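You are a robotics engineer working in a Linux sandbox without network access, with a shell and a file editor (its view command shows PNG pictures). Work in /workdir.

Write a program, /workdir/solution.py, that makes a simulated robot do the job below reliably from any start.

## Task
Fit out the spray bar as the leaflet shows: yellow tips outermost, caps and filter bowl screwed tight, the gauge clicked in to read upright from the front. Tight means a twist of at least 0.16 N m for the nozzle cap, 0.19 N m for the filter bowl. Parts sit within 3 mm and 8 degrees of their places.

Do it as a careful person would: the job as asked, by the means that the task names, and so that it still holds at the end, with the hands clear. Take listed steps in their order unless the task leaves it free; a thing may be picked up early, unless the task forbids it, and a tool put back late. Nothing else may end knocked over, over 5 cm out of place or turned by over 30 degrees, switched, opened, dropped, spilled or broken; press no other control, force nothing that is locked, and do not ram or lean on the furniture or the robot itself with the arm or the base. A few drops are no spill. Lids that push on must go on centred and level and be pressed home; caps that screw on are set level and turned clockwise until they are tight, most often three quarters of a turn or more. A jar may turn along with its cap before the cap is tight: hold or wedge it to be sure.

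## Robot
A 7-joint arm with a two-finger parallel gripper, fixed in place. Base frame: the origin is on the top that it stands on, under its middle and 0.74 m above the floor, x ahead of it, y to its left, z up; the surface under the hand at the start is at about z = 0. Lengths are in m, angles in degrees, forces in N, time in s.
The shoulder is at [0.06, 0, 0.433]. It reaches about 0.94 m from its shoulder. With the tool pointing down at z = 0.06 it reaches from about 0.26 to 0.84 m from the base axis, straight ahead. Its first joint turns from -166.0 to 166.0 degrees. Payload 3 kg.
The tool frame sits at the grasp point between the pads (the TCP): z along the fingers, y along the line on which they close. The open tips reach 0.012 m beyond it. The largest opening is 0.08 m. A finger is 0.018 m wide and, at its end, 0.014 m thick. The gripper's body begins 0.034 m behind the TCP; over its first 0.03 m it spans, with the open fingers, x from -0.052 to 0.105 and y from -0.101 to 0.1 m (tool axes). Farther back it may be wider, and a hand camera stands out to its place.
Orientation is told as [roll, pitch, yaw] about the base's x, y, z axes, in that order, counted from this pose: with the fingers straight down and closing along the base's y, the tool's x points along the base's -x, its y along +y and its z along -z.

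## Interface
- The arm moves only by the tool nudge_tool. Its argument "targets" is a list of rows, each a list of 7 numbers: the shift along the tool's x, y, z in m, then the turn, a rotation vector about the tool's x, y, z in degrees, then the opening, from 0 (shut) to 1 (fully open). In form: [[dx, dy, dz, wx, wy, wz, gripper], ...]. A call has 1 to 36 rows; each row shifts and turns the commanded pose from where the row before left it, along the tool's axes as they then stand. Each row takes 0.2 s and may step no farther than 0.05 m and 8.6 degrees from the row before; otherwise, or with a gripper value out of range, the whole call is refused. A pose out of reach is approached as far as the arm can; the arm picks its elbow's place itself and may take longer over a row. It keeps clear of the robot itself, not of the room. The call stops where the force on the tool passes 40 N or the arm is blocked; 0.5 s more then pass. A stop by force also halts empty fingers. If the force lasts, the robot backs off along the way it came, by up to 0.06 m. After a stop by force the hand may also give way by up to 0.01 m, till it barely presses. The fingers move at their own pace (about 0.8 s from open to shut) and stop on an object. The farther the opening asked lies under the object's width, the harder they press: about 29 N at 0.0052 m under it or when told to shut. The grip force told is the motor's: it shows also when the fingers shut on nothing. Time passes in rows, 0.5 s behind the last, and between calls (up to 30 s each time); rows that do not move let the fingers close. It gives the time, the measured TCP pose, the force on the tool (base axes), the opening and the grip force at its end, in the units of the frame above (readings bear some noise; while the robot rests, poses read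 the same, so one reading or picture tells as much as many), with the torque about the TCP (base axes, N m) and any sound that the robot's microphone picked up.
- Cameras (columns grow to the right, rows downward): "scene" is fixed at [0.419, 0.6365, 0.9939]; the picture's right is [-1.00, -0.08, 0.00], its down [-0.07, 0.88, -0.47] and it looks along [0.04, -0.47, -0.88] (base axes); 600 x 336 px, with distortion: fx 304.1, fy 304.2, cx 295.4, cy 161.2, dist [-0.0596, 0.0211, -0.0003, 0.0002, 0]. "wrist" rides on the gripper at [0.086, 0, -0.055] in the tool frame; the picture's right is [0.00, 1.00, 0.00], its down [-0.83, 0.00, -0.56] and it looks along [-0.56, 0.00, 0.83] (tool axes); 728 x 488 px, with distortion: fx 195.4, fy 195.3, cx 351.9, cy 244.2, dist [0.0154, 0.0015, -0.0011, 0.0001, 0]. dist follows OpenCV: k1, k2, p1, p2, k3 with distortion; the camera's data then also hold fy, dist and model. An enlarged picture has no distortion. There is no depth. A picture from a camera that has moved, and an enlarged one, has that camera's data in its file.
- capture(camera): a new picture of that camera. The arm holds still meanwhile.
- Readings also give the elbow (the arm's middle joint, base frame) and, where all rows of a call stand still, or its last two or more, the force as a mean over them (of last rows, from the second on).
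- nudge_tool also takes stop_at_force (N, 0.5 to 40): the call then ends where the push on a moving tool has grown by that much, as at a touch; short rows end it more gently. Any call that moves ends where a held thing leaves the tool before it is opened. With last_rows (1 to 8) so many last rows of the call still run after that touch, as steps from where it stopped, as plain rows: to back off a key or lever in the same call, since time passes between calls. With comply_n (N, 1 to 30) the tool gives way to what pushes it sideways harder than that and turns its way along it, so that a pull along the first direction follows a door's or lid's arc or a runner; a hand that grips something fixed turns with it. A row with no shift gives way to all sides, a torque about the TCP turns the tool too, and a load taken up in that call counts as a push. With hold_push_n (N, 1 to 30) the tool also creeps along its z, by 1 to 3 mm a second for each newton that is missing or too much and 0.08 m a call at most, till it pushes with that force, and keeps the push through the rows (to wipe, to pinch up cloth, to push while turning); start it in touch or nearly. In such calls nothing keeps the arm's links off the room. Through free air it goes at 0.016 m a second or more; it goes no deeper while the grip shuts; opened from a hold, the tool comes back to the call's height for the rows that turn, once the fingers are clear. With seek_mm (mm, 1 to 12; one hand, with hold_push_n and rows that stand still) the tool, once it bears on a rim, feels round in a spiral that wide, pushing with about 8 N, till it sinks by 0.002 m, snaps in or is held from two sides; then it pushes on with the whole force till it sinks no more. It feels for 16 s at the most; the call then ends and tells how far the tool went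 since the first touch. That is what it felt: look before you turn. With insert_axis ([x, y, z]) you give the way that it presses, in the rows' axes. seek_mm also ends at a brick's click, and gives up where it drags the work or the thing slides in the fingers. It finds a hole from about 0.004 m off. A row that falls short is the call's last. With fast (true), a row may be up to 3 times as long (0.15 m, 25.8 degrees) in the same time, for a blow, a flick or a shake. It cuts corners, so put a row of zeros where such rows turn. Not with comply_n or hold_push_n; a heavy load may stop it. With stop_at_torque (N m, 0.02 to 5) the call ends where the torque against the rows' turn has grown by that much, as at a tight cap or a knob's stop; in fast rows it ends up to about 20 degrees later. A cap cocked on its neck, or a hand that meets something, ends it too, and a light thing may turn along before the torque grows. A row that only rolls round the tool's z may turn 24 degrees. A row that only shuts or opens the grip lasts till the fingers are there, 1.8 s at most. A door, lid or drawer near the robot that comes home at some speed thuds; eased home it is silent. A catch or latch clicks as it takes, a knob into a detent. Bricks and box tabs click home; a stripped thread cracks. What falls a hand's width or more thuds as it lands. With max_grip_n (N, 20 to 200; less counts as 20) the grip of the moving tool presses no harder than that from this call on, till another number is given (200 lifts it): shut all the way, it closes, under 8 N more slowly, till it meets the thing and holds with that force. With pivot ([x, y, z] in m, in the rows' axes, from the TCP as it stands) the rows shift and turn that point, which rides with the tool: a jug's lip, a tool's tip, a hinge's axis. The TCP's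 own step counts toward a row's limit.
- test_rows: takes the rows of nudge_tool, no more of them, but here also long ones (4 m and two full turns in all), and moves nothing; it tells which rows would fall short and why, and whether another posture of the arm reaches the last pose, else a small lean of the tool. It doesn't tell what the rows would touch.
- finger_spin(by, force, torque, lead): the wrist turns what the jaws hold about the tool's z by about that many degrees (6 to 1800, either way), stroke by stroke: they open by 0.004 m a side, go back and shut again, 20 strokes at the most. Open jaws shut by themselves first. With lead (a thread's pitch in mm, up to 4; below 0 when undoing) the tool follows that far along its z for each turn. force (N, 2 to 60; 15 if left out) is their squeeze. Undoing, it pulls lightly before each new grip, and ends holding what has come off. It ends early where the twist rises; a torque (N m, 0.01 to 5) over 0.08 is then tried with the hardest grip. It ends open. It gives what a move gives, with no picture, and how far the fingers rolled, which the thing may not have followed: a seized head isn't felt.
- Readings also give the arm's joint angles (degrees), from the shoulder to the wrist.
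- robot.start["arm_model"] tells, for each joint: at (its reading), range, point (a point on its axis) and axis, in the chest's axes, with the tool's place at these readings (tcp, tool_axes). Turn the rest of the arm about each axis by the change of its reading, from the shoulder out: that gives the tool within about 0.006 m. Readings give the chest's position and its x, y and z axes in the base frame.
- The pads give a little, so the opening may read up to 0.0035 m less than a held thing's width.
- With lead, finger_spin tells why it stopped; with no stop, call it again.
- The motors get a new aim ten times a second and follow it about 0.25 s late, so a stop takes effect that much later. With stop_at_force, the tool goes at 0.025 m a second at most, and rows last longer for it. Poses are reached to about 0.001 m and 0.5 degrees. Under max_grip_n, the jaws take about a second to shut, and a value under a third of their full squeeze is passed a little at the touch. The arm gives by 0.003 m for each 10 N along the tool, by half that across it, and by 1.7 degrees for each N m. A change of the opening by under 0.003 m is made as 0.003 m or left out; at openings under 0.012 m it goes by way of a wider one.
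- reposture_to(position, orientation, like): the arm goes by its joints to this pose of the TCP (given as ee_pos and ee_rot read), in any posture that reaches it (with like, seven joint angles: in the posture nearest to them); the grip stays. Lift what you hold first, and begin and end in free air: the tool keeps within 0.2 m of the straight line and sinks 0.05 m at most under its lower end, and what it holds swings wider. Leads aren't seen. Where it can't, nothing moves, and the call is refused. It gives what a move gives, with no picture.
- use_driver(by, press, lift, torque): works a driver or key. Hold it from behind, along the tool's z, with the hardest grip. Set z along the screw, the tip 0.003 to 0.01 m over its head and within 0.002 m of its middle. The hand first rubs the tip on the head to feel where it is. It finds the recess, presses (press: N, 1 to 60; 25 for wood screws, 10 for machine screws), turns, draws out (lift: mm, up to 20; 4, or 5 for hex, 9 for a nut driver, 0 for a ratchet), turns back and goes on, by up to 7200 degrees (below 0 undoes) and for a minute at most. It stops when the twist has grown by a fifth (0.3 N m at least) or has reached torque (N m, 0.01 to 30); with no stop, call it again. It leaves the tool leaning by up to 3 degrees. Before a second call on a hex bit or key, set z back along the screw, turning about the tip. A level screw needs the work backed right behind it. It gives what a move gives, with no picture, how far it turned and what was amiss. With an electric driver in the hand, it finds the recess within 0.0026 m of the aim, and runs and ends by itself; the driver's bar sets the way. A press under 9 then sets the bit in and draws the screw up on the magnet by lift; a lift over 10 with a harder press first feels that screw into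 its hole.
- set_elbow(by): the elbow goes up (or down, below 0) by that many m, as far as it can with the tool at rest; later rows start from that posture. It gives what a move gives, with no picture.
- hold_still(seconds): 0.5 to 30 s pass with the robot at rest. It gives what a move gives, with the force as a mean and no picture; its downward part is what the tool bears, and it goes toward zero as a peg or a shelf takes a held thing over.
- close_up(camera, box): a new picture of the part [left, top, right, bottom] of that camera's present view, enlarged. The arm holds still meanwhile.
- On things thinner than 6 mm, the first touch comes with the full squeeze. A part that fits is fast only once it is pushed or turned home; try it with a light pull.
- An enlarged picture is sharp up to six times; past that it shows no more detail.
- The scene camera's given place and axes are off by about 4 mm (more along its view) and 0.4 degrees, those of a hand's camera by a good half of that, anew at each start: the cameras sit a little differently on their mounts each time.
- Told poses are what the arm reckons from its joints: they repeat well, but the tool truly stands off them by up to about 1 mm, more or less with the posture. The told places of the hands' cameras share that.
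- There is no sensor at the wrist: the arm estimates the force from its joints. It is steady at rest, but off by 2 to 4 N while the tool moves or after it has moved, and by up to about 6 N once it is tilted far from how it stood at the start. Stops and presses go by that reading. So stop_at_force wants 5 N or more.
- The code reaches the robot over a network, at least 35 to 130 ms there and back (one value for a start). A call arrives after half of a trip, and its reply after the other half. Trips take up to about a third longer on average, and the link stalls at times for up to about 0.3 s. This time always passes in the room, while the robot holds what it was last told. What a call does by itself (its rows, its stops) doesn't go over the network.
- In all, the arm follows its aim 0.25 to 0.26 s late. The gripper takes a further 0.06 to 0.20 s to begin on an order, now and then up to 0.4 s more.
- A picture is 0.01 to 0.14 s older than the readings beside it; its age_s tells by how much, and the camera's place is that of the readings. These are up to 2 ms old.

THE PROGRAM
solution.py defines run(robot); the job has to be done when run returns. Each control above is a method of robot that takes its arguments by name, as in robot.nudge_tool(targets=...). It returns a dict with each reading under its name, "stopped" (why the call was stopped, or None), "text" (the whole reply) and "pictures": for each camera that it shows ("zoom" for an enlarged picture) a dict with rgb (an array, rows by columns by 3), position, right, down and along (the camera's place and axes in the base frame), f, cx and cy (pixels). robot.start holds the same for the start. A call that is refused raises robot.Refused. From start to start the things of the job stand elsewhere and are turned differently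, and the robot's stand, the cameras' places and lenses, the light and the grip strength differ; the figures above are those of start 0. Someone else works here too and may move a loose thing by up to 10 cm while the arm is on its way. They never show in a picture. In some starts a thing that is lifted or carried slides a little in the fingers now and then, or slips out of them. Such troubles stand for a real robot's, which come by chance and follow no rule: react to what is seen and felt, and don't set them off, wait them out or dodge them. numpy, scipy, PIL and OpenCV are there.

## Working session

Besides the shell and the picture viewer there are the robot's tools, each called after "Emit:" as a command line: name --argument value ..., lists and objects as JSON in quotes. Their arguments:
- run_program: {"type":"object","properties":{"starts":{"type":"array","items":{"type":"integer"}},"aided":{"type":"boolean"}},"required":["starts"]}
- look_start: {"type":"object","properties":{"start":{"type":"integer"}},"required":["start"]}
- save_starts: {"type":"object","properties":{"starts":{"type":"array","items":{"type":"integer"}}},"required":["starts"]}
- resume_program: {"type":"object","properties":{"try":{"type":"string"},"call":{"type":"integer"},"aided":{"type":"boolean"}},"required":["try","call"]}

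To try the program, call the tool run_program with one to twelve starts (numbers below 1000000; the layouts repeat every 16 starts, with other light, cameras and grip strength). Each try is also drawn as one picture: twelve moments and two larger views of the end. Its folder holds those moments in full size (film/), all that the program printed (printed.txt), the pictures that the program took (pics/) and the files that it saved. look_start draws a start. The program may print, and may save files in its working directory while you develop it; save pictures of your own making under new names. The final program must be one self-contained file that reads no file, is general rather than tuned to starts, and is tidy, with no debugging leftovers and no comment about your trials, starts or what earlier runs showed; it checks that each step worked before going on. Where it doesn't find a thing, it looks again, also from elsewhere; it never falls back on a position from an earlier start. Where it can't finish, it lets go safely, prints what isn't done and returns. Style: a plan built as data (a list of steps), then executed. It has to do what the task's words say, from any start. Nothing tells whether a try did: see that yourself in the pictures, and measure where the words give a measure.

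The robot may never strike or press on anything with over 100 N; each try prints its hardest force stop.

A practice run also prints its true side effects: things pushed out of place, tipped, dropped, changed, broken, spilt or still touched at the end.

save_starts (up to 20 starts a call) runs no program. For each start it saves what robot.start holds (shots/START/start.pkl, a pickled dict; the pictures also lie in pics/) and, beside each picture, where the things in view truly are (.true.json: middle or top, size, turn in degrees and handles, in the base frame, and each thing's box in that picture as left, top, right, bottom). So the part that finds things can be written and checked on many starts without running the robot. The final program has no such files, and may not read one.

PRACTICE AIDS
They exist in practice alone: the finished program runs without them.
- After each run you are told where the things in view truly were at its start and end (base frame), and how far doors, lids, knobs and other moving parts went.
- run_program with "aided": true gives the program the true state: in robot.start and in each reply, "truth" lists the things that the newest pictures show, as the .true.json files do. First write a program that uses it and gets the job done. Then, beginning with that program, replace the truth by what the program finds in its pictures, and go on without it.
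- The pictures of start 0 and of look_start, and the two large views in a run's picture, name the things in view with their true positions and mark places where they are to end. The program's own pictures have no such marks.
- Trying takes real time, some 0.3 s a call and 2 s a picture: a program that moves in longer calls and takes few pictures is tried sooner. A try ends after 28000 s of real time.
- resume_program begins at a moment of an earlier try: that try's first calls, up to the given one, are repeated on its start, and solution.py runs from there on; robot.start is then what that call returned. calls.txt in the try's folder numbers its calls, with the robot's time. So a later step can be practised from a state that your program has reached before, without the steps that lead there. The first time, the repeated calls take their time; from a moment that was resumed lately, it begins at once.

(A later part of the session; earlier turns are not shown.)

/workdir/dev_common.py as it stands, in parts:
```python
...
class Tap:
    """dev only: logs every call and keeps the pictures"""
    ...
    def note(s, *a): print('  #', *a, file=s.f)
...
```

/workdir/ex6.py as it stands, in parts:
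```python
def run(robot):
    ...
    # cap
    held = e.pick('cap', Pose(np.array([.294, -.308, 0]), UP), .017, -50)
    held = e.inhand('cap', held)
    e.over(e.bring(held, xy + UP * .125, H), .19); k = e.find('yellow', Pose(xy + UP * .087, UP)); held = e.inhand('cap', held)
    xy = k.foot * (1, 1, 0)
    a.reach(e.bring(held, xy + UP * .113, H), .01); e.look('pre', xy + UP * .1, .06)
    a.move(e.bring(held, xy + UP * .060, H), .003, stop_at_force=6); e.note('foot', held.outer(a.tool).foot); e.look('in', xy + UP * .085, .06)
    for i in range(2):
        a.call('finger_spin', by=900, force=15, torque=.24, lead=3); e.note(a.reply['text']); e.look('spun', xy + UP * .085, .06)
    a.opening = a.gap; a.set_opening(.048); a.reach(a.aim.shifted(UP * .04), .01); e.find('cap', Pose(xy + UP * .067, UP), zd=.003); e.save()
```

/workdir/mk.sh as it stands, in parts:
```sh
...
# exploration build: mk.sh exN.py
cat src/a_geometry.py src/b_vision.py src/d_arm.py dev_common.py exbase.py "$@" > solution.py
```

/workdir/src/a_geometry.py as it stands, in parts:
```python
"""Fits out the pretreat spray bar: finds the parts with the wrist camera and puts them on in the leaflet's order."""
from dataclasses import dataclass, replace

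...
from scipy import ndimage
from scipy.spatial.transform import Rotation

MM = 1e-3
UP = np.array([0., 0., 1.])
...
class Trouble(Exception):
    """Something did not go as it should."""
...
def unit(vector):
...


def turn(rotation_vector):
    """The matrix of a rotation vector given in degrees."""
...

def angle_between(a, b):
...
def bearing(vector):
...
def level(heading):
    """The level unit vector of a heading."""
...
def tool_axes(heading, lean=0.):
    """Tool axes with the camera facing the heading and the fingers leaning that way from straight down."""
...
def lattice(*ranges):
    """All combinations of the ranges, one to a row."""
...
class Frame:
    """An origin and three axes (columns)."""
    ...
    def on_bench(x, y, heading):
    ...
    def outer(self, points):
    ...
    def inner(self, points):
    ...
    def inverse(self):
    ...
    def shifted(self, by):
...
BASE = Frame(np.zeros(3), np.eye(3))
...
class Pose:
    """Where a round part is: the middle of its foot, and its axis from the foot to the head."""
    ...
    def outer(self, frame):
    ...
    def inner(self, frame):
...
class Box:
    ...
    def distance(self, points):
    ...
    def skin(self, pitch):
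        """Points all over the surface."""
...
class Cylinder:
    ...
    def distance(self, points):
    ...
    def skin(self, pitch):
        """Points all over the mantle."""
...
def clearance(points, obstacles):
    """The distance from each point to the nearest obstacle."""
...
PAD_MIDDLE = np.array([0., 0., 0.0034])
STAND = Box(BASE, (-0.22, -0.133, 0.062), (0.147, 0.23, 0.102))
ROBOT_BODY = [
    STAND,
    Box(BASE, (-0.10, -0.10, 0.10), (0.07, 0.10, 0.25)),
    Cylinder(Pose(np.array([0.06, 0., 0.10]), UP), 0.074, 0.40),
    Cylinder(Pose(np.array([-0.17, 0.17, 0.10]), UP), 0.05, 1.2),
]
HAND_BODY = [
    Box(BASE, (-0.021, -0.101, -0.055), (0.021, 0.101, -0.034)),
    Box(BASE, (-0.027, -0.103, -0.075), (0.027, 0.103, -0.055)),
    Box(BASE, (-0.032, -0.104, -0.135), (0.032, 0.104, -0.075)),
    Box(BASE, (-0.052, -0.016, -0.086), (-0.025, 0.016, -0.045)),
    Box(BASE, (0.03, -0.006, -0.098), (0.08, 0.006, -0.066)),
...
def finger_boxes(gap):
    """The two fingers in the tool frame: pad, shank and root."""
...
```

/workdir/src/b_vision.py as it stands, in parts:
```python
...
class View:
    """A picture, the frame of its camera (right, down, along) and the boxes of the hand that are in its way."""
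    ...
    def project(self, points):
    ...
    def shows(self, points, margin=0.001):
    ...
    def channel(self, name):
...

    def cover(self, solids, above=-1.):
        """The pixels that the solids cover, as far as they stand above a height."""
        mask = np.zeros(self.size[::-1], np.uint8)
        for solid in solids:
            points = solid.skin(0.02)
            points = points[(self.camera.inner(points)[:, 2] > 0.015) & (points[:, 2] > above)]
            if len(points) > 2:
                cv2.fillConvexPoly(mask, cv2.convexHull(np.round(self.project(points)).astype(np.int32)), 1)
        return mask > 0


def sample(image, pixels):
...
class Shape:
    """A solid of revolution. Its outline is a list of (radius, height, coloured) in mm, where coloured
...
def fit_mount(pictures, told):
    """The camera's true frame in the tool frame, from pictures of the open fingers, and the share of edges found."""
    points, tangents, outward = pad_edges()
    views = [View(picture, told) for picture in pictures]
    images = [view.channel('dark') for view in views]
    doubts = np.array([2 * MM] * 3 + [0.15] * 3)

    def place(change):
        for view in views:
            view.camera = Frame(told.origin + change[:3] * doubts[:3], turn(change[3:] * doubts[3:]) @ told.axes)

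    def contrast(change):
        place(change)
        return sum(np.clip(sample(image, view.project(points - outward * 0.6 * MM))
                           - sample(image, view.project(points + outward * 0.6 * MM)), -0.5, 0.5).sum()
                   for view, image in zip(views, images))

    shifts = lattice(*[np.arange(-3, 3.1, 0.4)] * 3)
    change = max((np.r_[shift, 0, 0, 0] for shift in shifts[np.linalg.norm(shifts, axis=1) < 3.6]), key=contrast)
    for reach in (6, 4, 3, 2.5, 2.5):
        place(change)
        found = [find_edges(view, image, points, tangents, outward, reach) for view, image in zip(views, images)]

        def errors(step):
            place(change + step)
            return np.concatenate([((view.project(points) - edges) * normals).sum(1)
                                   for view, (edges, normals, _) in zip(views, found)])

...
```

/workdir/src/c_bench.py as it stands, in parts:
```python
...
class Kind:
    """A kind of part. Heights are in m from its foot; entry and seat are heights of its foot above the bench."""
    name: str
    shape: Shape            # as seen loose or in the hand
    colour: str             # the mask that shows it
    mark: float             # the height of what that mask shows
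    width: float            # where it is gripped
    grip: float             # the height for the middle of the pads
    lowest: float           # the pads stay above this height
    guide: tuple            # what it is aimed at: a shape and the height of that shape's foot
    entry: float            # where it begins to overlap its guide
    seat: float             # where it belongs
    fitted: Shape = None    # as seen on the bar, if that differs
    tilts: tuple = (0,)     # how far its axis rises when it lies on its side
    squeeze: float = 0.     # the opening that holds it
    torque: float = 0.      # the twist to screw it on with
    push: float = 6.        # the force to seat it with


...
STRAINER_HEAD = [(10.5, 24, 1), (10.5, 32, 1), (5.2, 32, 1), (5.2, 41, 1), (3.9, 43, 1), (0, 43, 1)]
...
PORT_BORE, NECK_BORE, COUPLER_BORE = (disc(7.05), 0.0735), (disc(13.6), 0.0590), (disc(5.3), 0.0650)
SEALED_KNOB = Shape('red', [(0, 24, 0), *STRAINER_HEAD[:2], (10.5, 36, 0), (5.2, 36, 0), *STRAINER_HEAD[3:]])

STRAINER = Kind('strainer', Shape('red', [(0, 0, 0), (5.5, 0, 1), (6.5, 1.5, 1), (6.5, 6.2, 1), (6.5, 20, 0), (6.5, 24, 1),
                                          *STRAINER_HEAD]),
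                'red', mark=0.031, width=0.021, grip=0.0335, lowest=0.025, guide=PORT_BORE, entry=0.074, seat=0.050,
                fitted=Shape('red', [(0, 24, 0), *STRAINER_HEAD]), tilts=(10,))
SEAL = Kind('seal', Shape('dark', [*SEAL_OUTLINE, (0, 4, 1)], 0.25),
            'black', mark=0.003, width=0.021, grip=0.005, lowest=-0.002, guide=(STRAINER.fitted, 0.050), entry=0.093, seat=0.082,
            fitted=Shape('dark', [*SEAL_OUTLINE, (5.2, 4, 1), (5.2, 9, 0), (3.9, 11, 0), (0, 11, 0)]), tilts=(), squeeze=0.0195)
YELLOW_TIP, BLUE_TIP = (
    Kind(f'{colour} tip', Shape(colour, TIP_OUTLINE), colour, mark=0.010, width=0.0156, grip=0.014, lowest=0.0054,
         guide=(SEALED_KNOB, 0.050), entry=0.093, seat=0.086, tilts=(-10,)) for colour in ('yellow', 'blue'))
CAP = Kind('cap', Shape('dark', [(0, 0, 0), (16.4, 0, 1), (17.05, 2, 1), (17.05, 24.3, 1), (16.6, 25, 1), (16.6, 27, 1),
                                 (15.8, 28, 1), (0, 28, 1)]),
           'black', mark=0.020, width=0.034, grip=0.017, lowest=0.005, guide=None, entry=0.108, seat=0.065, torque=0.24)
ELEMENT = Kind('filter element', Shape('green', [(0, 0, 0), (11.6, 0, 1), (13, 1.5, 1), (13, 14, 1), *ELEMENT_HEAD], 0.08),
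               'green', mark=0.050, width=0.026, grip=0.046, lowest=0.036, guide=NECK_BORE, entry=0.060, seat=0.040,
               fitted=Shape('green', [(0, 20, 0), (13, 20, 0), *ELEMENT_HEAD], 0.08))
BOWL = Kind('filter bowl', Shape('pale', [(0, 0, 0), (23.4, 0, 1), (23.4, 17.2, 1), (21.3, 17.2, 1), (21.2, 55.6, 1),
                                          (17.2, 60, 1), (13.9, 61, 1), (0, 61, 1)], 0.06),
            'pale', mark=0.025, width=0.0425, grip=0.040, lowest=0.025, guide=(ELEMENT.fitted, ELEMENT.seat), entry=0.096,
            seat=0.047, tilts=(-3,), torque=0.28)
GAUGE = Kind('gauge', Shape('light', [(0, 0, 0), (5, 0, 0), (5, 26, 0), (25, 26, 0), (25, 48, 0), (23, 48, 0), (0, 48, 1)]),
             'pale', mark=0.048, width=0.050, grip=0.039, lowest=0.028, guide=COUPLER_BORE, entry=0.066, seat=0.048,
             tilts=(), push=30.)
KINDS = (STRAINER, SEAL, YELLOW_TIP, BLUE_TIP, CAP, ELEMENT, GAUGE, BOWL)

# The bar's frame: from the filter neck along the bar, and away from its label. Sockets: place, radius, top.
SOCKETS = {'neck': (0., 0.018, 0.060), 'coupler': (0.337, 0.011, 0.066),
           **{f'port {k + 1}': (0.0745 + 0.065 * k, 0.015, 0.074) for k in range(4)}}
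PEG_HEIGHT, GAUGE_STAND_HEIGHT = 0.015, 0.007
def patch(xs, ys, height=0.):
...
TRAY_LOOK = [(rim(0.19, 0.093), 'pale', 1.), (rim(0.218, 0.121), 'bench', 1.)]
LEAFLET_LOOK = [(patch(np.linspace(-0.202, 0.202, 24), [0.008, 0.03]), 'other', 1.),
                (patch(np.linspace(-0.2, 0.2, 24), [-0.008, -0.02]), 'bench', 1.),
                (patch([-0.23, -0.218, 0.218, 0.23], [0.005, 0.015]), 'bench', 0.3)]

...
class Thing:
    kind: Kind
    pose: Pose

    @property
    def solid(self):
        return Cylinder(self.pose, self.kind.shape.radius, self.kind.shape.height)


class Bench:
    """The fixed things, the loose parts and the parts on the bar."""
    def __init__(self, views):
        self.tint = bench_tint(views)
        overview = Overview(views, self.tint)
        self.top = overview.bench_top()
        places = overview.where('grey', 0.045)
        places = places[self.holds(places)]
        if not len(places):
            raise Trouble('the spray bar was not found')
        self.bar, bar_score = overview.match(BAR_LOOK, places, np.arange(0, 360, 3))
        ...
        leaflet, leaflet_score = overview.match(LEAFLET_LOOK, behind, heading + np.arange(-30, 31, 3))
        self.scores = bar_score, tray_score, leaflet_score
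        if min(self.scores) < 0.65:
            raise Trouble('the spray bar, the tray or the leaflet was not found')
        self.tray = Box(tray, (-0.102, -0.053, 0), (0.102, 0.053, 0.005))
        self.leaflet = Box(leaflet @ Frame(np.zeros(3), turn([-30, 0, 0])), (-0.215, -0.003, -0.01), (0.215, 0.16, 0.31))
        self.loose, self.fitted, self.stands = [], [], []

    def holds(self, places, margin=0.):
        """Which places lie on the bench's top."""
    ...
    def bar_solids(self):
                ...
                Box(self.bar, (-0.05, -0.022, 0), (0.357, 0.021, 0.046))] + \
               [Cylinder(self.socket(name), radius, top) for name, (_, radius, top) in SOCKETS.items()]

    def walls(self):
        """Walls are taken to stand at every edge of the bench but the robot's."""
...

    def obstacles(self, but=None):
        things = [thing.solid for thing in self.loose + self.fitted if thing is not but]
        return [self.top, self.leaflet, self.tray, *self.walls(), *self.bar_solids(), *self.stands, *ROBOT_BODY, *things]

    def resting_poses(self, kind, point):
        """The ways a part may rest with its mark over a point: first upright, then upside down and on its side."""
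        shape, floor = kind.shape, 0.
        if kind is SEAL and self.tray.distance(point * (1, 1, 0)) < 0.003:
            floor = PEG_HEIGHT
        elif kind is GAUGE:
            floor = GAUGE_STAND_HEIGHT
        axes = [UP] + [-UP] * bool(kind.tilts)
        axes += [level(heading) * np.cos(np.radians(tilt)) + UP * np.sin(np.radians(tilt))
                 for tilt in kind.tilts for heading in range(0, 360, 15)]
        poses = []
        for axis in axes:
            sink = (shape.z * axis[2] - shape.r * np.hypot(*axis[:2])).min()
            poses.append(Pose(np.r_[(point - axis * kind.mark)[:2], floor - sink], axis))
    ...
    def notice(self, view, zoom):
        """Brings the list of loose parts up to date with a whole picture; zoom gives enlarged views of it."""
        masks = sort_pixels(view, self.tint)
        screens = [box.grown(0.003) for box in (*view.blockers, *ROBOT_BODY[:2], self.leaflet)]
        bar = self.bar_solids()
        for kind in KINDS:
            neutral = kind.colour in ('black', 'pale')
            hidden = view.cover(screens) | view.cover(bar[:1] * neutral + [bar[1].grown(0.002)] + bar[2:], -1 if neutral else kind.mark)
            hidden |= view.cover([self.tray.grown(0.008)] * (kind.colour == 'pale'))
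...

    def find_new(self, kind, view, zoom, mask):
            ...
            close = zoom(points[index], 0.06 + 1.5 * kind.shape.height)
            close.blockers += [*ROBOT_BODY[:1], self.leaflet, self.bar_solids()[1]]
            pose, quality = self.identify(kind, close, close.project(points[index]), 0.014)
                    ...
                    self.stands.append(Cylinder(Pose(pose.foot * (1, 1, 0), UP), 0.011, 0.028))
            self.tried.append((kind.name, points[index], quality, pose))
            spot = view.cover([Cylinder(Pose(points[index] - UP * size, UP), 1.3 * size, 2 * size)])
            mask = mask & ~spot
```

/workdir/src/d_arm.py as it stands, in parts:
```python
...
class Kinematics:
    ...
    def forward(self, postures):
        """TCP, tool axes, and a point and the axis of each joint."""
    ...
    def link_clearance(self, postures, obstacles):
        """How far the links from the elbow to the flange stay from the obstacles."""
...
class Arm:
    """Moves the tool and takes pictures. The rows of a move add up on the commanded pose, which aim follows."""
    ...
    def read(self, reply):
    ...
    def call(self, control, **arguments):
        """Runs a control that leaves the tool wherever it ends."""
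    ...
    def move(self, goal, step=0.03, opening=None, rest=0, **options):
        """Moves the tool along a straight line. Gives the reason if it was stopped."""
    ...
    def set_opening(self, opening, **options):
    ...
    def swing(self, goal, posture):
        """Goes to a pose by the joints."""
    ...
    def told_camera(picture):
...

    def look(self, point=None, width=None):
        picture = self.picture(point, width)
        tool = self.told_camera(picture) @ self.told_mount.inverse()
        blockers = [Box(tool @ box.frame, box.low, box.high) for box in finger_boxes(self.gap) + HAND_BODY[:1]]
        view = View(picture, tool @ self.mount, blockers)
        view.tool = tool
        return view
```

View /workdir/v/a.png

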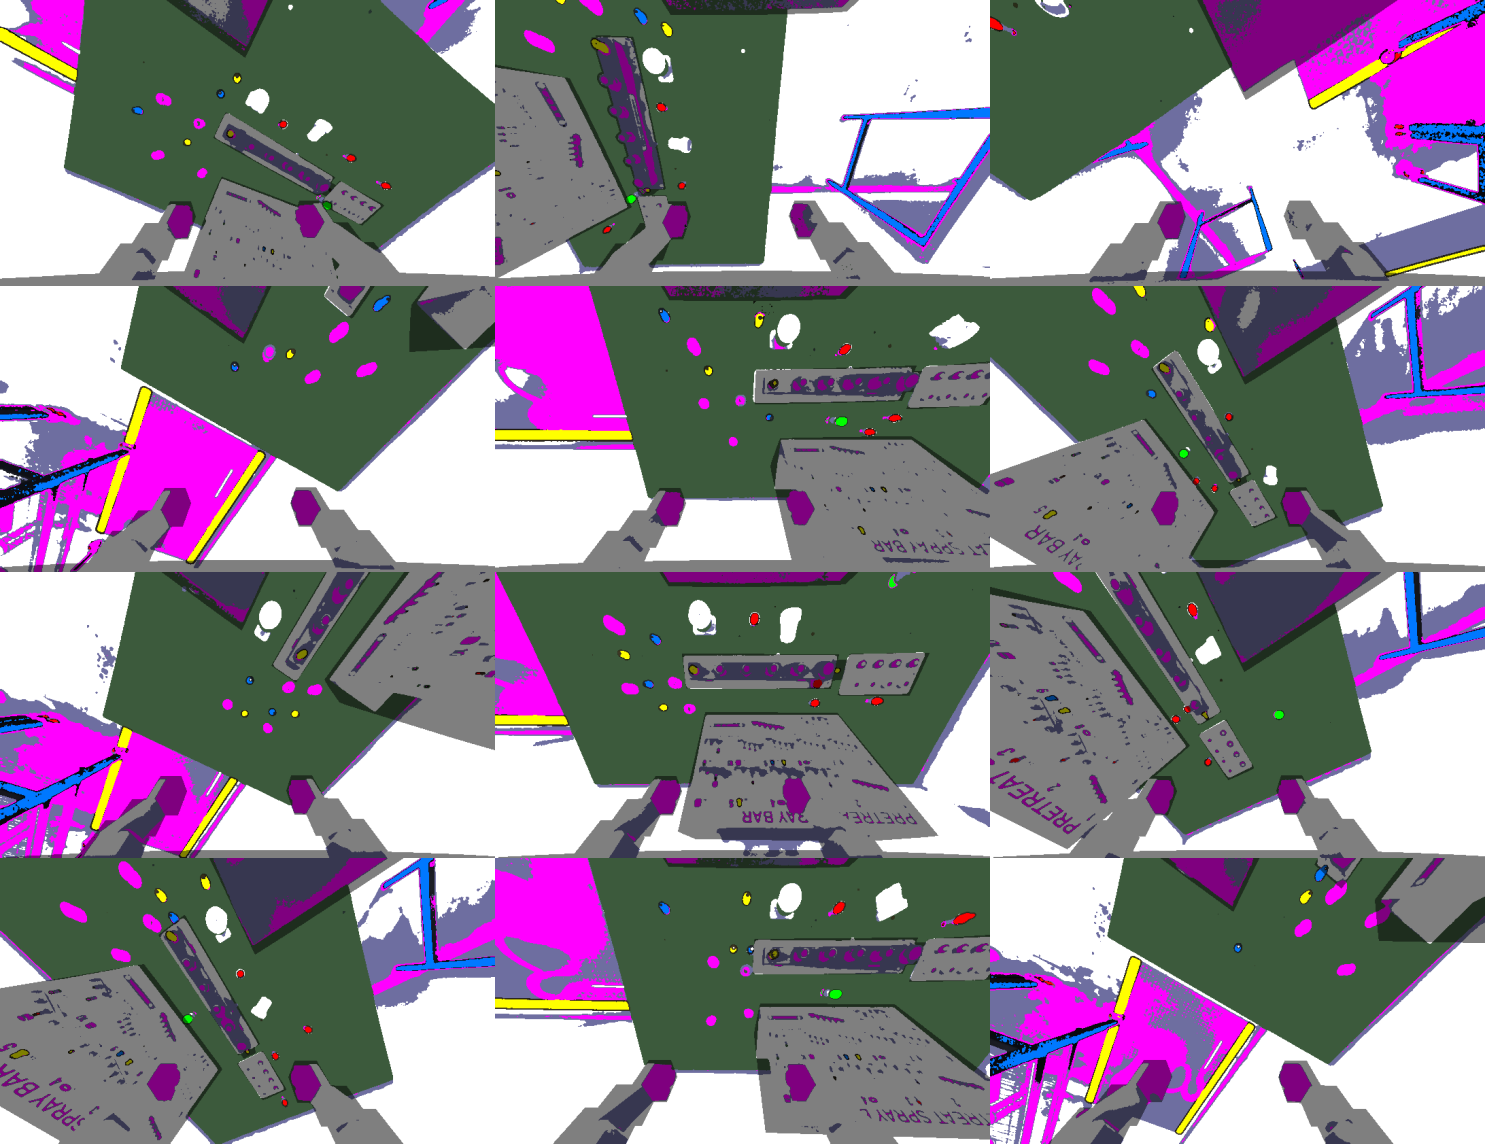

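```bash
cd /workdir && python - <<'E'
s=open('src/c_bench.py').read()
s=s.replace("""        self.leaflet = Box(leaflet @ Frame(np.zeros(3), turn([-30, 0, 0])), (-0.215, -0.003, -0.01), (0.215, 0.16, 0.31))
""","""        self.leaflet = [Box(leaflet @ Frame(np.zeros(3), turn([-30, 0, 0])), (-0.215, -0.003, 0), (0.215, 0.045, 0.31)),
                        Box(leaflet, (-0.215, 0.07, 0), (0.215, 0.2, 0.12))]
""")
s=s.replace("[0.008, 0.03]), 'other'","[0.005, 0.03]), 'other'").replace("[-0.008, -0.02]), 'bench'","[-0.005, -0.02]), 'bench'").replace("[-0.23, -0.218, 0.218, 0.23]","[-0.23, -0.215, 0.215, 0.23]").replace("np.linspace(-0.202, 0.202, 24)","np.linspace(-0.205, 0.205, 24)")
s=s.replace("""    def obstacles(self, but=None):
        things = [thing.solid for thing in self.loose + self.fitted if thing is not but]
        return [self.top, self.leaflet, self.tray, *self.walls(), *self.bar_solids(), *self.stands, *ROBOT_BODY, *things]
""","""    def obstacles(self, but=None):
        \"\"\"Everything that stands on or round the bench, but what shares the axis of a given pose.\"\"\"
        solids = [*self.bar_solids(), *self.stands, *(thing.solid for thing in self.loose + self.fitted)]
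        if but is not None:
            solids = [solid for solid in solids
                      if isinstance(solid, Box) or np.linalg.norm((solid.pose.foot - but.foot)[:2]) > 0.005]
        return [*solids, *self.leaflet, self.tray, *self.walls(), *ROBOT_BODY]

    def align_bar(self, sightings):
        \"\"\"Lays the bar's frame through the sockets that were seen, given as (name, place).\"\"\"
        along = np.array([SOCKETS[name][0] for name, _ in sightings])
        if len(along) < 3 or np.ptp(along) < 0.12:
            raise Trouble('the sockets of the spray bar were not found')
        places = np.array([place[:2] for _, place in sightings])
        heading = bearing((along - along.mean()) @ places)
        self.bar = Frame.on_bench(*np.median(places - along[:, None] * level(heading)[:2], 0), heading)
""")
s=s.replace("*ROBOT_BODY[:2], self.leaflet)]","*ROBOT_BODY[:2], *self.leaflet)]").replace("[*ROBOT_BODY[:1], self.leaflet, self.bar_solids()[1]]","[STAND, *self.leaflet, self.bar_solids()[1]]")
s=s.replace("            self.tried.append((kind.name, points[index], quality, pose))\n","")
s=s.replace("""        self.scores = bar_score, tray_score, leaflet_score
        if min(self.scores) < 0.65:""","""        if min(bar_score, tray_score, leaflet_score) < 0.7:""")
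s=s.replace("""SOCKETS = {'neck': (0., 0.018, 0.060), 'coupler': (0.337, 0.011, 0.066),
           **{f'port {k + 1}': (0.0745 + 0.065 * k, 0.015, 0.074) for k in range(4)}}""","""SOCKETS = {'neck': (0., 0.018, 0.060, NECK_BORE), 'coupler': (0.337, 0.011, 0.066, COUPLER_BORE),
           **{f'port {k + 1}': (0.0745 + 0.065 * k, 0.015, 0.074, PORT_BORE) for k in range(4)}}""").replace("Sockets: place, radius, top.","Sockets: place, radius, top, bore.").replace("(_, radius, top) in SOCKETS","(_, radius, top, _) in SOCKETS")
s=s.replace("""    guide: tuple            # what it is aimed at: a shape and the height of that shape's foot
    entry: float            # where it begins to overlap its guide
""","""    entry: float            # where it begins to overlap what it goes onto
""")
import re
s=re.sub(r"guide=(PORT_BORE|NECK_BORE|COUPLER_BORE|None|\([A-Z_a-z.]+, [A-Za-z0-9.]+\)), ","",s)
s=s.replace("""SEALED_KNOB = Shape('red', [(0, 24, 0), *STRAINER_HEAD[:2], (10.5, 36, 0), (5.2, 36, 0), *STRAINER_HEAD[3:]])
""","")
s=s.replace("""    push: float = 6.        # the force to seat it with
""","""    push: float = 7.        # the force to seat it with
    slack: float = 0.       # how far it may tilt when it is let go on the bench

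    def __post_init__(self):
        self.fitted = self.fitted or self.shape
""")
s=s.replace("seat=0.086, tilts=(-10,))","seat=0.086, tilts=(-10,), slack=22)").replace("seat=0.065, torque=0.24)","seat=0.065, torque=0.24, slack=22)").replace("tilts=(-3,), torque=0.28)","tilts=(-3,), torque=0.28, slack=10)")
s=s.replace("""    kind: Kind
    pose: Pose
""","""    kind: Kind
    pose: Pose
    socket: str = None
""")
open('src/c_bench.py','w').write(s)
s=open('src/b_vision.py').read()
s=s.replace("def cover(self, solids, above=-1.):","def cover(self, solids, above=-0.005):")
s=s.replace("""    shifts = lattice(*[np.arange(-3, 3.1, 0.4)] * 3)
    change = max((np.r_[shift, 0, 0, 0] for shift in shifts[np.linalg.norm(shifts, axis=1) < 3.6]), key=contrast)
""","""    shifts = lattice(np.arange(-3.6, 3.7, 0.4), np.arange(-3.6, 3.7, 0.4), np.arange(-7, 7.1, 1)) @ told.axes.T
    change = max((np.r_[shift, 0, 0, 0] for shift in shifts), key=contrast)
""").replace("doubts = np.array([2 * MM] * 3 + [0.15] * 3)","doubts = np.array([2 * MM] * 3 + [0.15] * 3)")
open('src/b_vision.py','w').write(s)
s=open('src/c_bench.py').read()
s=s.replace("-1 if neutral else kind.mark","-0.005 if neutral else kind.mark")
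open('src/c_bench.py','w').write(s)
E
cat > src/e_plan.py <<'E'


# ---------------------------------------------------------------- planning

HEADINGS, LEANS = np.arange(0, 360, 10), np.arange(-90, 71, 10)
TRAVEL_LAYER = Box(BASE, (-2, -2, -1), (2, 2, 0.048))


def hand_points(gap, pitch):
    """Points on the hand's body and on its fingers, in the tool frame."""
    return (np.vstack([box.skin(pitch) for box in HAND_BODY]),
            np.vstack([box.skin(pitch / 2) for box in finger_boxes(gap)]))


def room(origins, axes, points, obstacles):
    """For each pose of the tool: how far the points that ride with it stay from the obstacles."""
    nearest, span = np.full(len(origins), 0.05), np.linalg.norm(points, axis=1).max()
    placed = points @ axes.transpose(0, 2, 1) + origins[:, None]
    for obstacle in obstacles:
        near = (obstacle.distance(origins) < span + nearest) & (nearest > 0)
        if near.any():
            nearest[near] = np.minimum(nearest[near], obstacle.distance(placed[near]).min(1))
    return nearest


def pad_reach(direction):
    """How far a pad reaches from its middle along a direction of the tool frame."""
    return 0.009 * np.abs(direction[..., 0]) + 0.0086 * np.abs(direction[..., 2])


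def grasp_frame(kind, pose, axes):
    """The tool's frame for holding a part with given tool axes, with the pads clear of the bench."""
    middle = pose.at(max(kind.grip, kind.lowest + pad_reach(pose.axis @ axes)))
    middle[2] = max(middle[2], 0.0012 + pad_reach(axes[2]))
    return Frame(middle - axes @ PAD_MIDDLE, axes)


def upright_lean(held):
    """The tool's lean at which a held part stands upright."""
    return np.degrees(np.arctan2(-held.axis[0], -held.axis[2]))


def upright_axes(held, heading):
    """Tool axes near a heading with which a held part stands upright."""
    axes = tool_axes(heading, upright_lean(held))
    return turn(np.degrees(np.cross(axes @ held.axis, UP))) @ axes


@dataclass
class Way:
    """How the hand gets to a goal: it hovers in a posture, goes straight to a point over the goal, then down."""
    goal: Frame
    lift: np.ndarray
    hover: np.ndarray
    posture: np.ndarray
    cost: float
    index: int

    @property
    def heading(self):
        return bearing(self.goal.axes[:, 1]) - 90


class Planner:
    def __init__(self, arm, bench):
        self.arm, self.bench, self.model = arm, bench, arm.model

    def clearances(self, origins, axes, lifts, hovers, gap, obstacles, load=None):
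        """The least room that the hand, and its load above the goal, have along each way."""
        body, fingers = hand_points(gap, 0.014)
        least = np.full(len(origins), 0.05)
        for shift, loaded in ((0 * lifts, False), (lifts, False), *((lifts + (hovers - lifts) * k / 4, True) for k in range(1, 5))):
            free = least > 0
            if free.any():
                at, turned = (origins + shift)[free], axes[free]
                riders = np.vstack([fingers, load]) if loaded and load is not None else fingers
                least[free] = np.minimum(least[free], np.minimum(room(at, turned, body, [self.bench.top] + obstacles),
                                                                 room(at, turned, riders, obstacles)))
        return least

    def posture_costs(self, postures):
        margin = np.minimum(postures - self.model.low, self.model.high - postures)
        stretched = np.maximum(62 - postures[:, 3], 0)
        return (np.maximum(14 - margin, 0) ** 2).sum(1) / 100 + (stretched / 14) ** 2 + np.abs(postures[:, [2, 4]]).sum(1) / 200

    def ways(self, goals, lift, rise, gap, obstacles, load=None):
        """The free ways to the goals, best first. The hand hovers by rise over a goal, and comes down by lift."""
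        options = [(index, hover) for index, goal in enumerate(goals) for back in [-goal.axes[:, 2]]
                   for hover in [UP * rise] + [UP * lift + back * (rise - lift) / max(back[2], 0.1)] * bool(0.4 < back[2] < 0.99)]
        indices, hovers = (np.array(column) for column in zip(*options))
        origins, axes = np.array([goal.origin for goal in goals])[indices], np.array([goal.axes for goal in goals])[indices]
        lifts = UP * lift + 0 * hovers
        spare = self.clearances(origins, axes, lifts, hovers, gap, obstacles, load)
        rows = np.flatnonzero(spare > 0.0015)
        if not len(rows):
            return []
        seeds = self.model.seeds(origins[rows], axes[rows])
        rows, postures = np.repeat(rows, seeds.shape[1]), seeds.reshape(-1, 7)
        costs = np.zeros(len(rows))
        for shift in (0 * hovers, hovers):
            postures, reached = self.model.inverse((origins + shift)[rows], axes[rows], postures)
            links = self.model.link_clearance(postures, [self.bench.top] + obstacles)
            keep = reached & (links > 0.003) & (postures[:, 3] > 36)
            costs = np.maximum(costs, self.posture_costs(postures) + np.maximum(1 - links / 0.03, 0))
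            rows, postures, costs = rows[keep], postures[keep], costs[keep]
            if not len(rows):
                return []
        aside = np.abs((bearing(axes[rows, :, 1]) - bearing(origins[rows] - self.model.shoulder) + 90) % 360 - 180)
        costs += 3 * np.maximum(1 - spare[rows] / 0.012, 0) ** 2 + aside / 500 + np.hypot(*hovers[rows, :2].T)
        found = {}
        for k in np.argsort(costs):
            row = rows[k]
            found.setdefault(indices[row], Way(goals[indices[row]], lifts[row], hovers[row], postures[k], costs[k], indices[row]))
        return list(found.values())

    def grasps(self, thing):
        """The ways to take hold of a loose part."""
        kind, pose = thing.kind, thing.pose
        if abs(pose.axis[2]) > 0.97:
            turns = lattice(HEADINGS, np.arange(-60, 41, 10))
        else:
            turns = lattice(bearing(pose.axis) + np.array([0, 180]), np.arange(-60, 41, 4))
        goals = [grasp_frame(kind, pose, tool_axes(*angles)) for angles in turns]
        body, _ = hand_points(0, 0.014)
        goals = [goal for goal in goals if thing.solid.distance(goal.outer(body)).min() > 0.003]
        top = thing.solid.skin(1)[:, 2].max()
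        rise = max(0.084, top + 0.035) - np.median([goal.origin[2] for goal in goals])
        rise = max(rise, 0.072 - min(pose.foot[2], 0.015))
        lift = 0.024 if kind is GAUGE else 0.01 if kind is SEAL else 0.004
        return self.ways(goals, lift, rise, opening_for(kind), self.bench.obstacles(pose))

    def placings(self, kind, socket, goals, load=None):
        """The ways to bring a part to its socket with the tool at one of the goals."""
        way_in = kind.entry - kind.seat
        return self.ways(goals, way_in + 0.004, way_in + 0.016, opening_for(kind),
                         self.bench.obstacles(self.bench.socket(socket)), load)

    def free_spots(self, kind, near):
        """Places on the bench where a part can stand and be taken from straight above, the handiest first."""
        spots = patch(np.arange(-0.3, 0.8, 0.02), np.arange(-0.7, 0.7, 0.02))
        reach = np.linalg.norm((spots - self.model.shoulder)[:, :2], axis=1)
        spots = spots[self.bench.holds(spots[:, :2], 0.08) & (reach > 0.31) & (reach < 0.66)]
        obstacles = self.bench.obstacles()
        low = clearance(spots + UP * 0.01, obstacles) - kind.shape.radius
        high = clearance(spots + UP * 0.09, [*self.bench.leaflet, *self.bench.walls(), *ROBOT_BODY])
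        costs = np.linalg.norm(spots - near, axis=1) + 8 * np.maximum(0.08 - low, 0) + 4 * np.maximum(0.16 - high, 0)
        chosen = []
        for spot in spots[np.argsort(costs)][np.sort(costs) < 1.2]:
            if len(chosen) < 8 and all(np.linalg.norm(spot - other) > 0.06 for other in chosen):
                chosen.append(spot)
        return chosen

    def route(self, posture, load=None):
        """Postures that lead from the arm's to the given one on free straight lines of the joints."""
        points = np.vstack([*hand_points(self.arm.gap, 0.03), *([] if load is None else [load])])
        obstacles = self.bench.obstacles()

        def spare(postures):
            tcp, axes, _, _ = self.model.forward(postures)
            return tcp, np.minimum(room(tcp, axes, points, obstacles + [TRAVEL_LAYER]),
                                   self.model.link_clearance(postures, obstacles + [self.bench.top]))

        ends = np.array([self.arm.posture, posture])
        end_points, end_room = spare(ends)

        def is_free(postures):
            tcp, free = spare(postures)
            needed = (end_room - 0.003 + 0.15 * np.linalg.norm(tcp[:, None] - end_points, axis=2)).min(1)
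            return free > np.minimum(needed, 0.02)

        nodes = self.waypoints(ends)
        nodes = np.vstack([ends, nodes[is_free(nodes)]])
        steps = np.abs(nodes[:, None] - nodes) * (1, 1.5, 1, 1.5, 0.5, 0.5, 0.2)
        lengths, checked = np.linalg.norm(steps, axis=2) + 15, set()
        while True:
            total, before = dijkstra(lengths, indices=1, return_predecessors=True)
            if np.isinf(total[0]):
                raise Trouble('the arm has no free route')
            path = [0]
            while path[-1] != 1:
                path.append(before[path[-1]])
            for a, b in set(zip(path, path[1:])) - checked:
                count = int(np.abs(nodes[a] - nodes[b]).max() / 2) + 3
                if not is_free(np.linspace(nodes[a], nodes[b], count)).all():
                    lengths[a, b] = lengths[b, a] = np.inf
                    break
                checked.add((a, b))
            else:
                return nodes[path[1:]]

    def waypoints(self, ends):
        """Postures above two given ones and between them."""
        tcp, axes, _, _ = self.model.forward(ends)
        raised = [self.model.inverse(tcp + UP * rise, axes, ends) for rise in (0.025, 0.06, 0.12, 0.2)]
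        high = self.model.seeds(tcp, axes)[:, 0] * (1, 0, 0, 0, 0, 0, 1) + (0, -12, 0, 132, 0, 56, 0)
        blends = [np.linspace(*(ends + (high - ends) * share), 4) for share in (0.06, 0.12, 0.2, 0.35, 0.6, 1)]
        return np.vstack([postures[reached] for postures, reached in raised] + blends)


def opening_for(kind):
    return 2 * kind.shape.radius + 0.011
E
cat > src/f_work.py <<'E'


# ---------------------------------------------------------------- the work

PLAN = [
    (STRAINER, 'port 1'), (SEAL, 'port 1'), (YELLOW_TIP, 'port 1'), (CAP, 'port 1'),
    (STRAINER, 'port 2'), (STRAINER, 'port 3'), (STRAINER, 'port 4'),
    (SEAL, 'port 2'), (SEAL, 'port 3'), (SEAL, 'port 4'),
    (BLUE_TIP, 'port 2'), (BLUE_TIP, 'port 3'), (YELLOW_TIP, 'port 4'),
    (CAP, 'port 2'), (CAP, 'port 3'), (CAP, 'port 4'),
    (ELEMENT, 'neck'), (BOWL, 'neck'), (GAUGE, 'coupler'),
]
NEEDLE_AT_REST = 225  # its bearing in the bar's frame when the dial reads upright from the front


@dataclass
class Load:
    """The part in the hand, with its pose in the tool frame."""
    kind: Kind
    held: Pose
    needle: np.ndarray = None

    @property
    def points(self):
        return Thing(self.kind, self.held).solid.skin(0.01)


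def needle_of(view, pose):
    """The direction of the gauge's red needle."""
    across = unit(np.cross(pose.axis, [0.48, 0.64, 0.6]))
    angles = np.radians(np.arange(360))[:, None]
    directions = across * np.cos(angles) + np.cross(pose.axis, across) * np.sin(angles)
    points = pose.at(GAUGE.shape.height) + directions[:, None] * np.linspace(0.006, 0.016, 15)[:, None]
    redness = ndimage.gaussian_filter1d(sample(view.channel('red'), view.project(points)).mean(1), 3, mode='wrap')
    if redness.max() - np.median(redness) < 0.1:
        raise Trouble("the gauge's needle was not seen")
    return directions[redness.argmax()]


class Fitter:
    def __init__(self, robot):
        self.arm = Arm(robot)
        self.bench = self.planner = self.load = None
        self.failed = []

    # ---- moving and looking

    def travel(self, goal, posture):
        route = self.planner.route(posture, self.load.points if self.load else None)
        tcp, axes, _, _ = self.arm.model.forward(route)
        for frame, via in zip([*map(Frame, tcp[:-1], axes[:-1]), goal], route):
            self.arm.swing(frame, via)
            self.check_grip()

    def lookout(self, azimuth, reach, height):
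        """A frame of the tool that looks down on the bench, with its posture (None if out of reach)."""
        model = self.arm.model
        frame = Frame(model.shoulder * (1, 1, 0) + level(azimuth) * reach + UP * height, tool_axes(azimuth, -15))
        origins, axes = frame.origin[None], frame.axes[None]
        postures, reached = model.inverse(origins, axes, model.seeds(origins, axes)[:, 0])
        return frame, postures[0] if reached[0] else None

    def survey(self):
        """Calibrates the camera on the fingers, finds the fixed things, then the sockets and the parts."""
        arm = self.arm
        arm.set_opening(0.08)
        views, fingers = [], []
        for azimuths in ((-60, 0, 60), (30, -30, -90, 90)):
            for azimuth in azimuths:
                arm.swing(*self.lookout(azimuth, 0.36, 0.36))
                fingers.append(arm.picture(arm.tool.origin, 0.085))
                views.append(arm.look())
            try:
                arm.calibrate(fingers, views)
                self.bench = Bench(views)
                break
            except Trouble as trouble:
                last = trouble
        else:
            raise last
        self.planner = Planner(arm, self.bench)
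        sightings = []
        for along in sorted((-0.15, 0.17, 0.5), key=lambda u: -bearing(self.bench.bar.outer([u, 0, 0]))):
            self.look_at(self.bench.bar.outer([along, 0, 0]))
            sightings += self.sight_sockets()
        self.bench.align_bar(sightings)

    def sight_sockets(self):
        """The places of the nearby sockets."""
        whole, sightings = View(self.arm.lens, self.arm.tool @ self.arm.mount, self.arm.blockers(self.arm.tool)), []
        for name, (_, _, _, (shape, height)) in SOCKETS.items():
            pose = self.bench.socket(name, height)
            if whole.shows(pose.foot[None], 0.008)[0] and angle_between(whole.camera.origin - pose.foot, UP) < 36:
                view = self.arm.look(pose.foot, 0.05)
                pose, quality = shape.fit(shape.search(pose, view, 0.012)[0], [view], (0.003, 0.003, 0.001))
                if quality > 0.7:
                    sightings.append((name, pose.foot))
        return sightings

    def look_at(self, point, height=0.3):
        """Goes to where the camera overlooks a point and notes the parts that it sees."""
        offset = (point - self.arm.model.shoulder) * (1, 1, 0)
        body, fingers = hand_points(0.08, 0.03)
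        for back in (0., 0.08, 0.16, 0.24):
            frame, posture = self.lookout(bearing(offset), np.clip(np.linalg.norm(offset) - back, 0.36, 0.66 - back), height)
            if posture is not None and clearance(frame.outer(np.vstack([body, fingers])), self.bench.obstacles()).min() > 0.025:
                self.travel(frame, posture)
                self.arm.set_opening(0.08)
                self.bench.notice(self.arm.look(), self.arm.look)
                return

    def search(self, kind):
        """Looks all over the bench, from near to far, until a part of that kind turns up."""
        top = self.bench.top
        points = top.frame.outer(patch(*(np.linspace(0.13 - half, half - 0.13, int(half / 0.11)) for half in top.high[:2])))
        for point in sorted(points, key=lambda point: np.linalg.norm(point - self.arm.tool.origin)):
            if any(thing.kind is kind for thing in self.bench.loose):
                return
            self.look_at(point, 0.24)
        if not any(thing.kind is kind for thing in self.bench.loose):
            raise Trouble(f'no {kind.name} was found')

    def measure(self, shape, pose, span):
        """A close look at something that should have about that pose. Gives its pose, the quality and the view."""
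        view = self.arm.look(pose.at(shape.height / 2), max(shape.height, 2 * shape.radius) + 0.02 + 2 * span)
        turn_doubt = (0, 0, 0) if abs(pose.axis[2]) > 0.999 else (2, 2, 4)
        return *shape.fit(shape.search(pose, view, span)[0], [view], (0.003, 0.003, 0.0015), turn_doubt), view

    # ---- the part in the hand

    def check_grip(self):
        if self.load and self.arm.gap < self.load.kind.width - (0.0011 if self.load.kind.squeeze else 0.004):
            name, self.load = self.load.kind.name, None
            raise Trouble(f'the {name} slipped out of the fingers')

    def measure_load(self):
        """Finds out how the part sits in the fingers now."""
        load, shape = self.load, self.load.kind.shape
        view = self.arm.look(load.held.outer(self.arm.tool).at(shape.height / 2), max(shape.height, 2 * shape.radius) + 0.035)
        self.check_grip()
        axes, expected = view.tool.axes, load.held.outer(view.tool)
        pose, quality = shape.fit(expected, [view], (0.002, 0.0003, 0.002), (0.4, 4, 0.4), axes)
        if quality < 0.7:
            pivot = view.tool.outer(PAD_MIDDLE)
            turned = [Pose(pivot + rotation @ (expected.foot - pivot), rotation @ expected.axis)
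                      for rotation in turn(np.arange(-40, 41, 5)[:, None] * axes[:, 1])]
            start, _ = max((shape.search(pose, view, 0.01, axes.T[[0, 2]]) for pose in turned), key=lambda found: found[1])
            pose, quality = max((pose, quality), shape.fit(start, [view], (0.003, 0.0003, 0.003), (0.4, 6, 0.4), axes),
                                key=lambda found: found[1])
        if quality < 0.4:
            raise Trouble(f'the {load.kind.name} was not seen in the fingers')
        load.held = pose.inner(view.tool)
        if load.kind is GAUGE:
            load.needle = needle_of(view, pose) @ axes

    # ---- taking a part

    def choose(self, kind, socket):
        """The best part of a kind and the way to take it."""
        seat = self.bench.socket(socket, kind.seat)
        turns = lattice(HEADINGS, [0] if kind.torque else LEANS)
        onward = np.full(len(turns), np.inf)
        for way in self.planner.placings(kind, socket, [grasp_frame(kind, seat, tool_axes(*angles)) for angles in turns]):
            onward[way.index] = way.cost
        best = np.inf, None, None
        for thing in sorted((thing for thing in self.bench.loose if thing.kind is kind),
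                            key=lambda thing: np.linalg.norm(thing.pose.foot - seat.foot)):
            for way in self.planner.grasps(thing):
                lean = upright_lean(thing.pose.inner(way.goal))
                fitting = np.abs(turns[:, 1] - lean) < (2 if kind.torque else 5.5)
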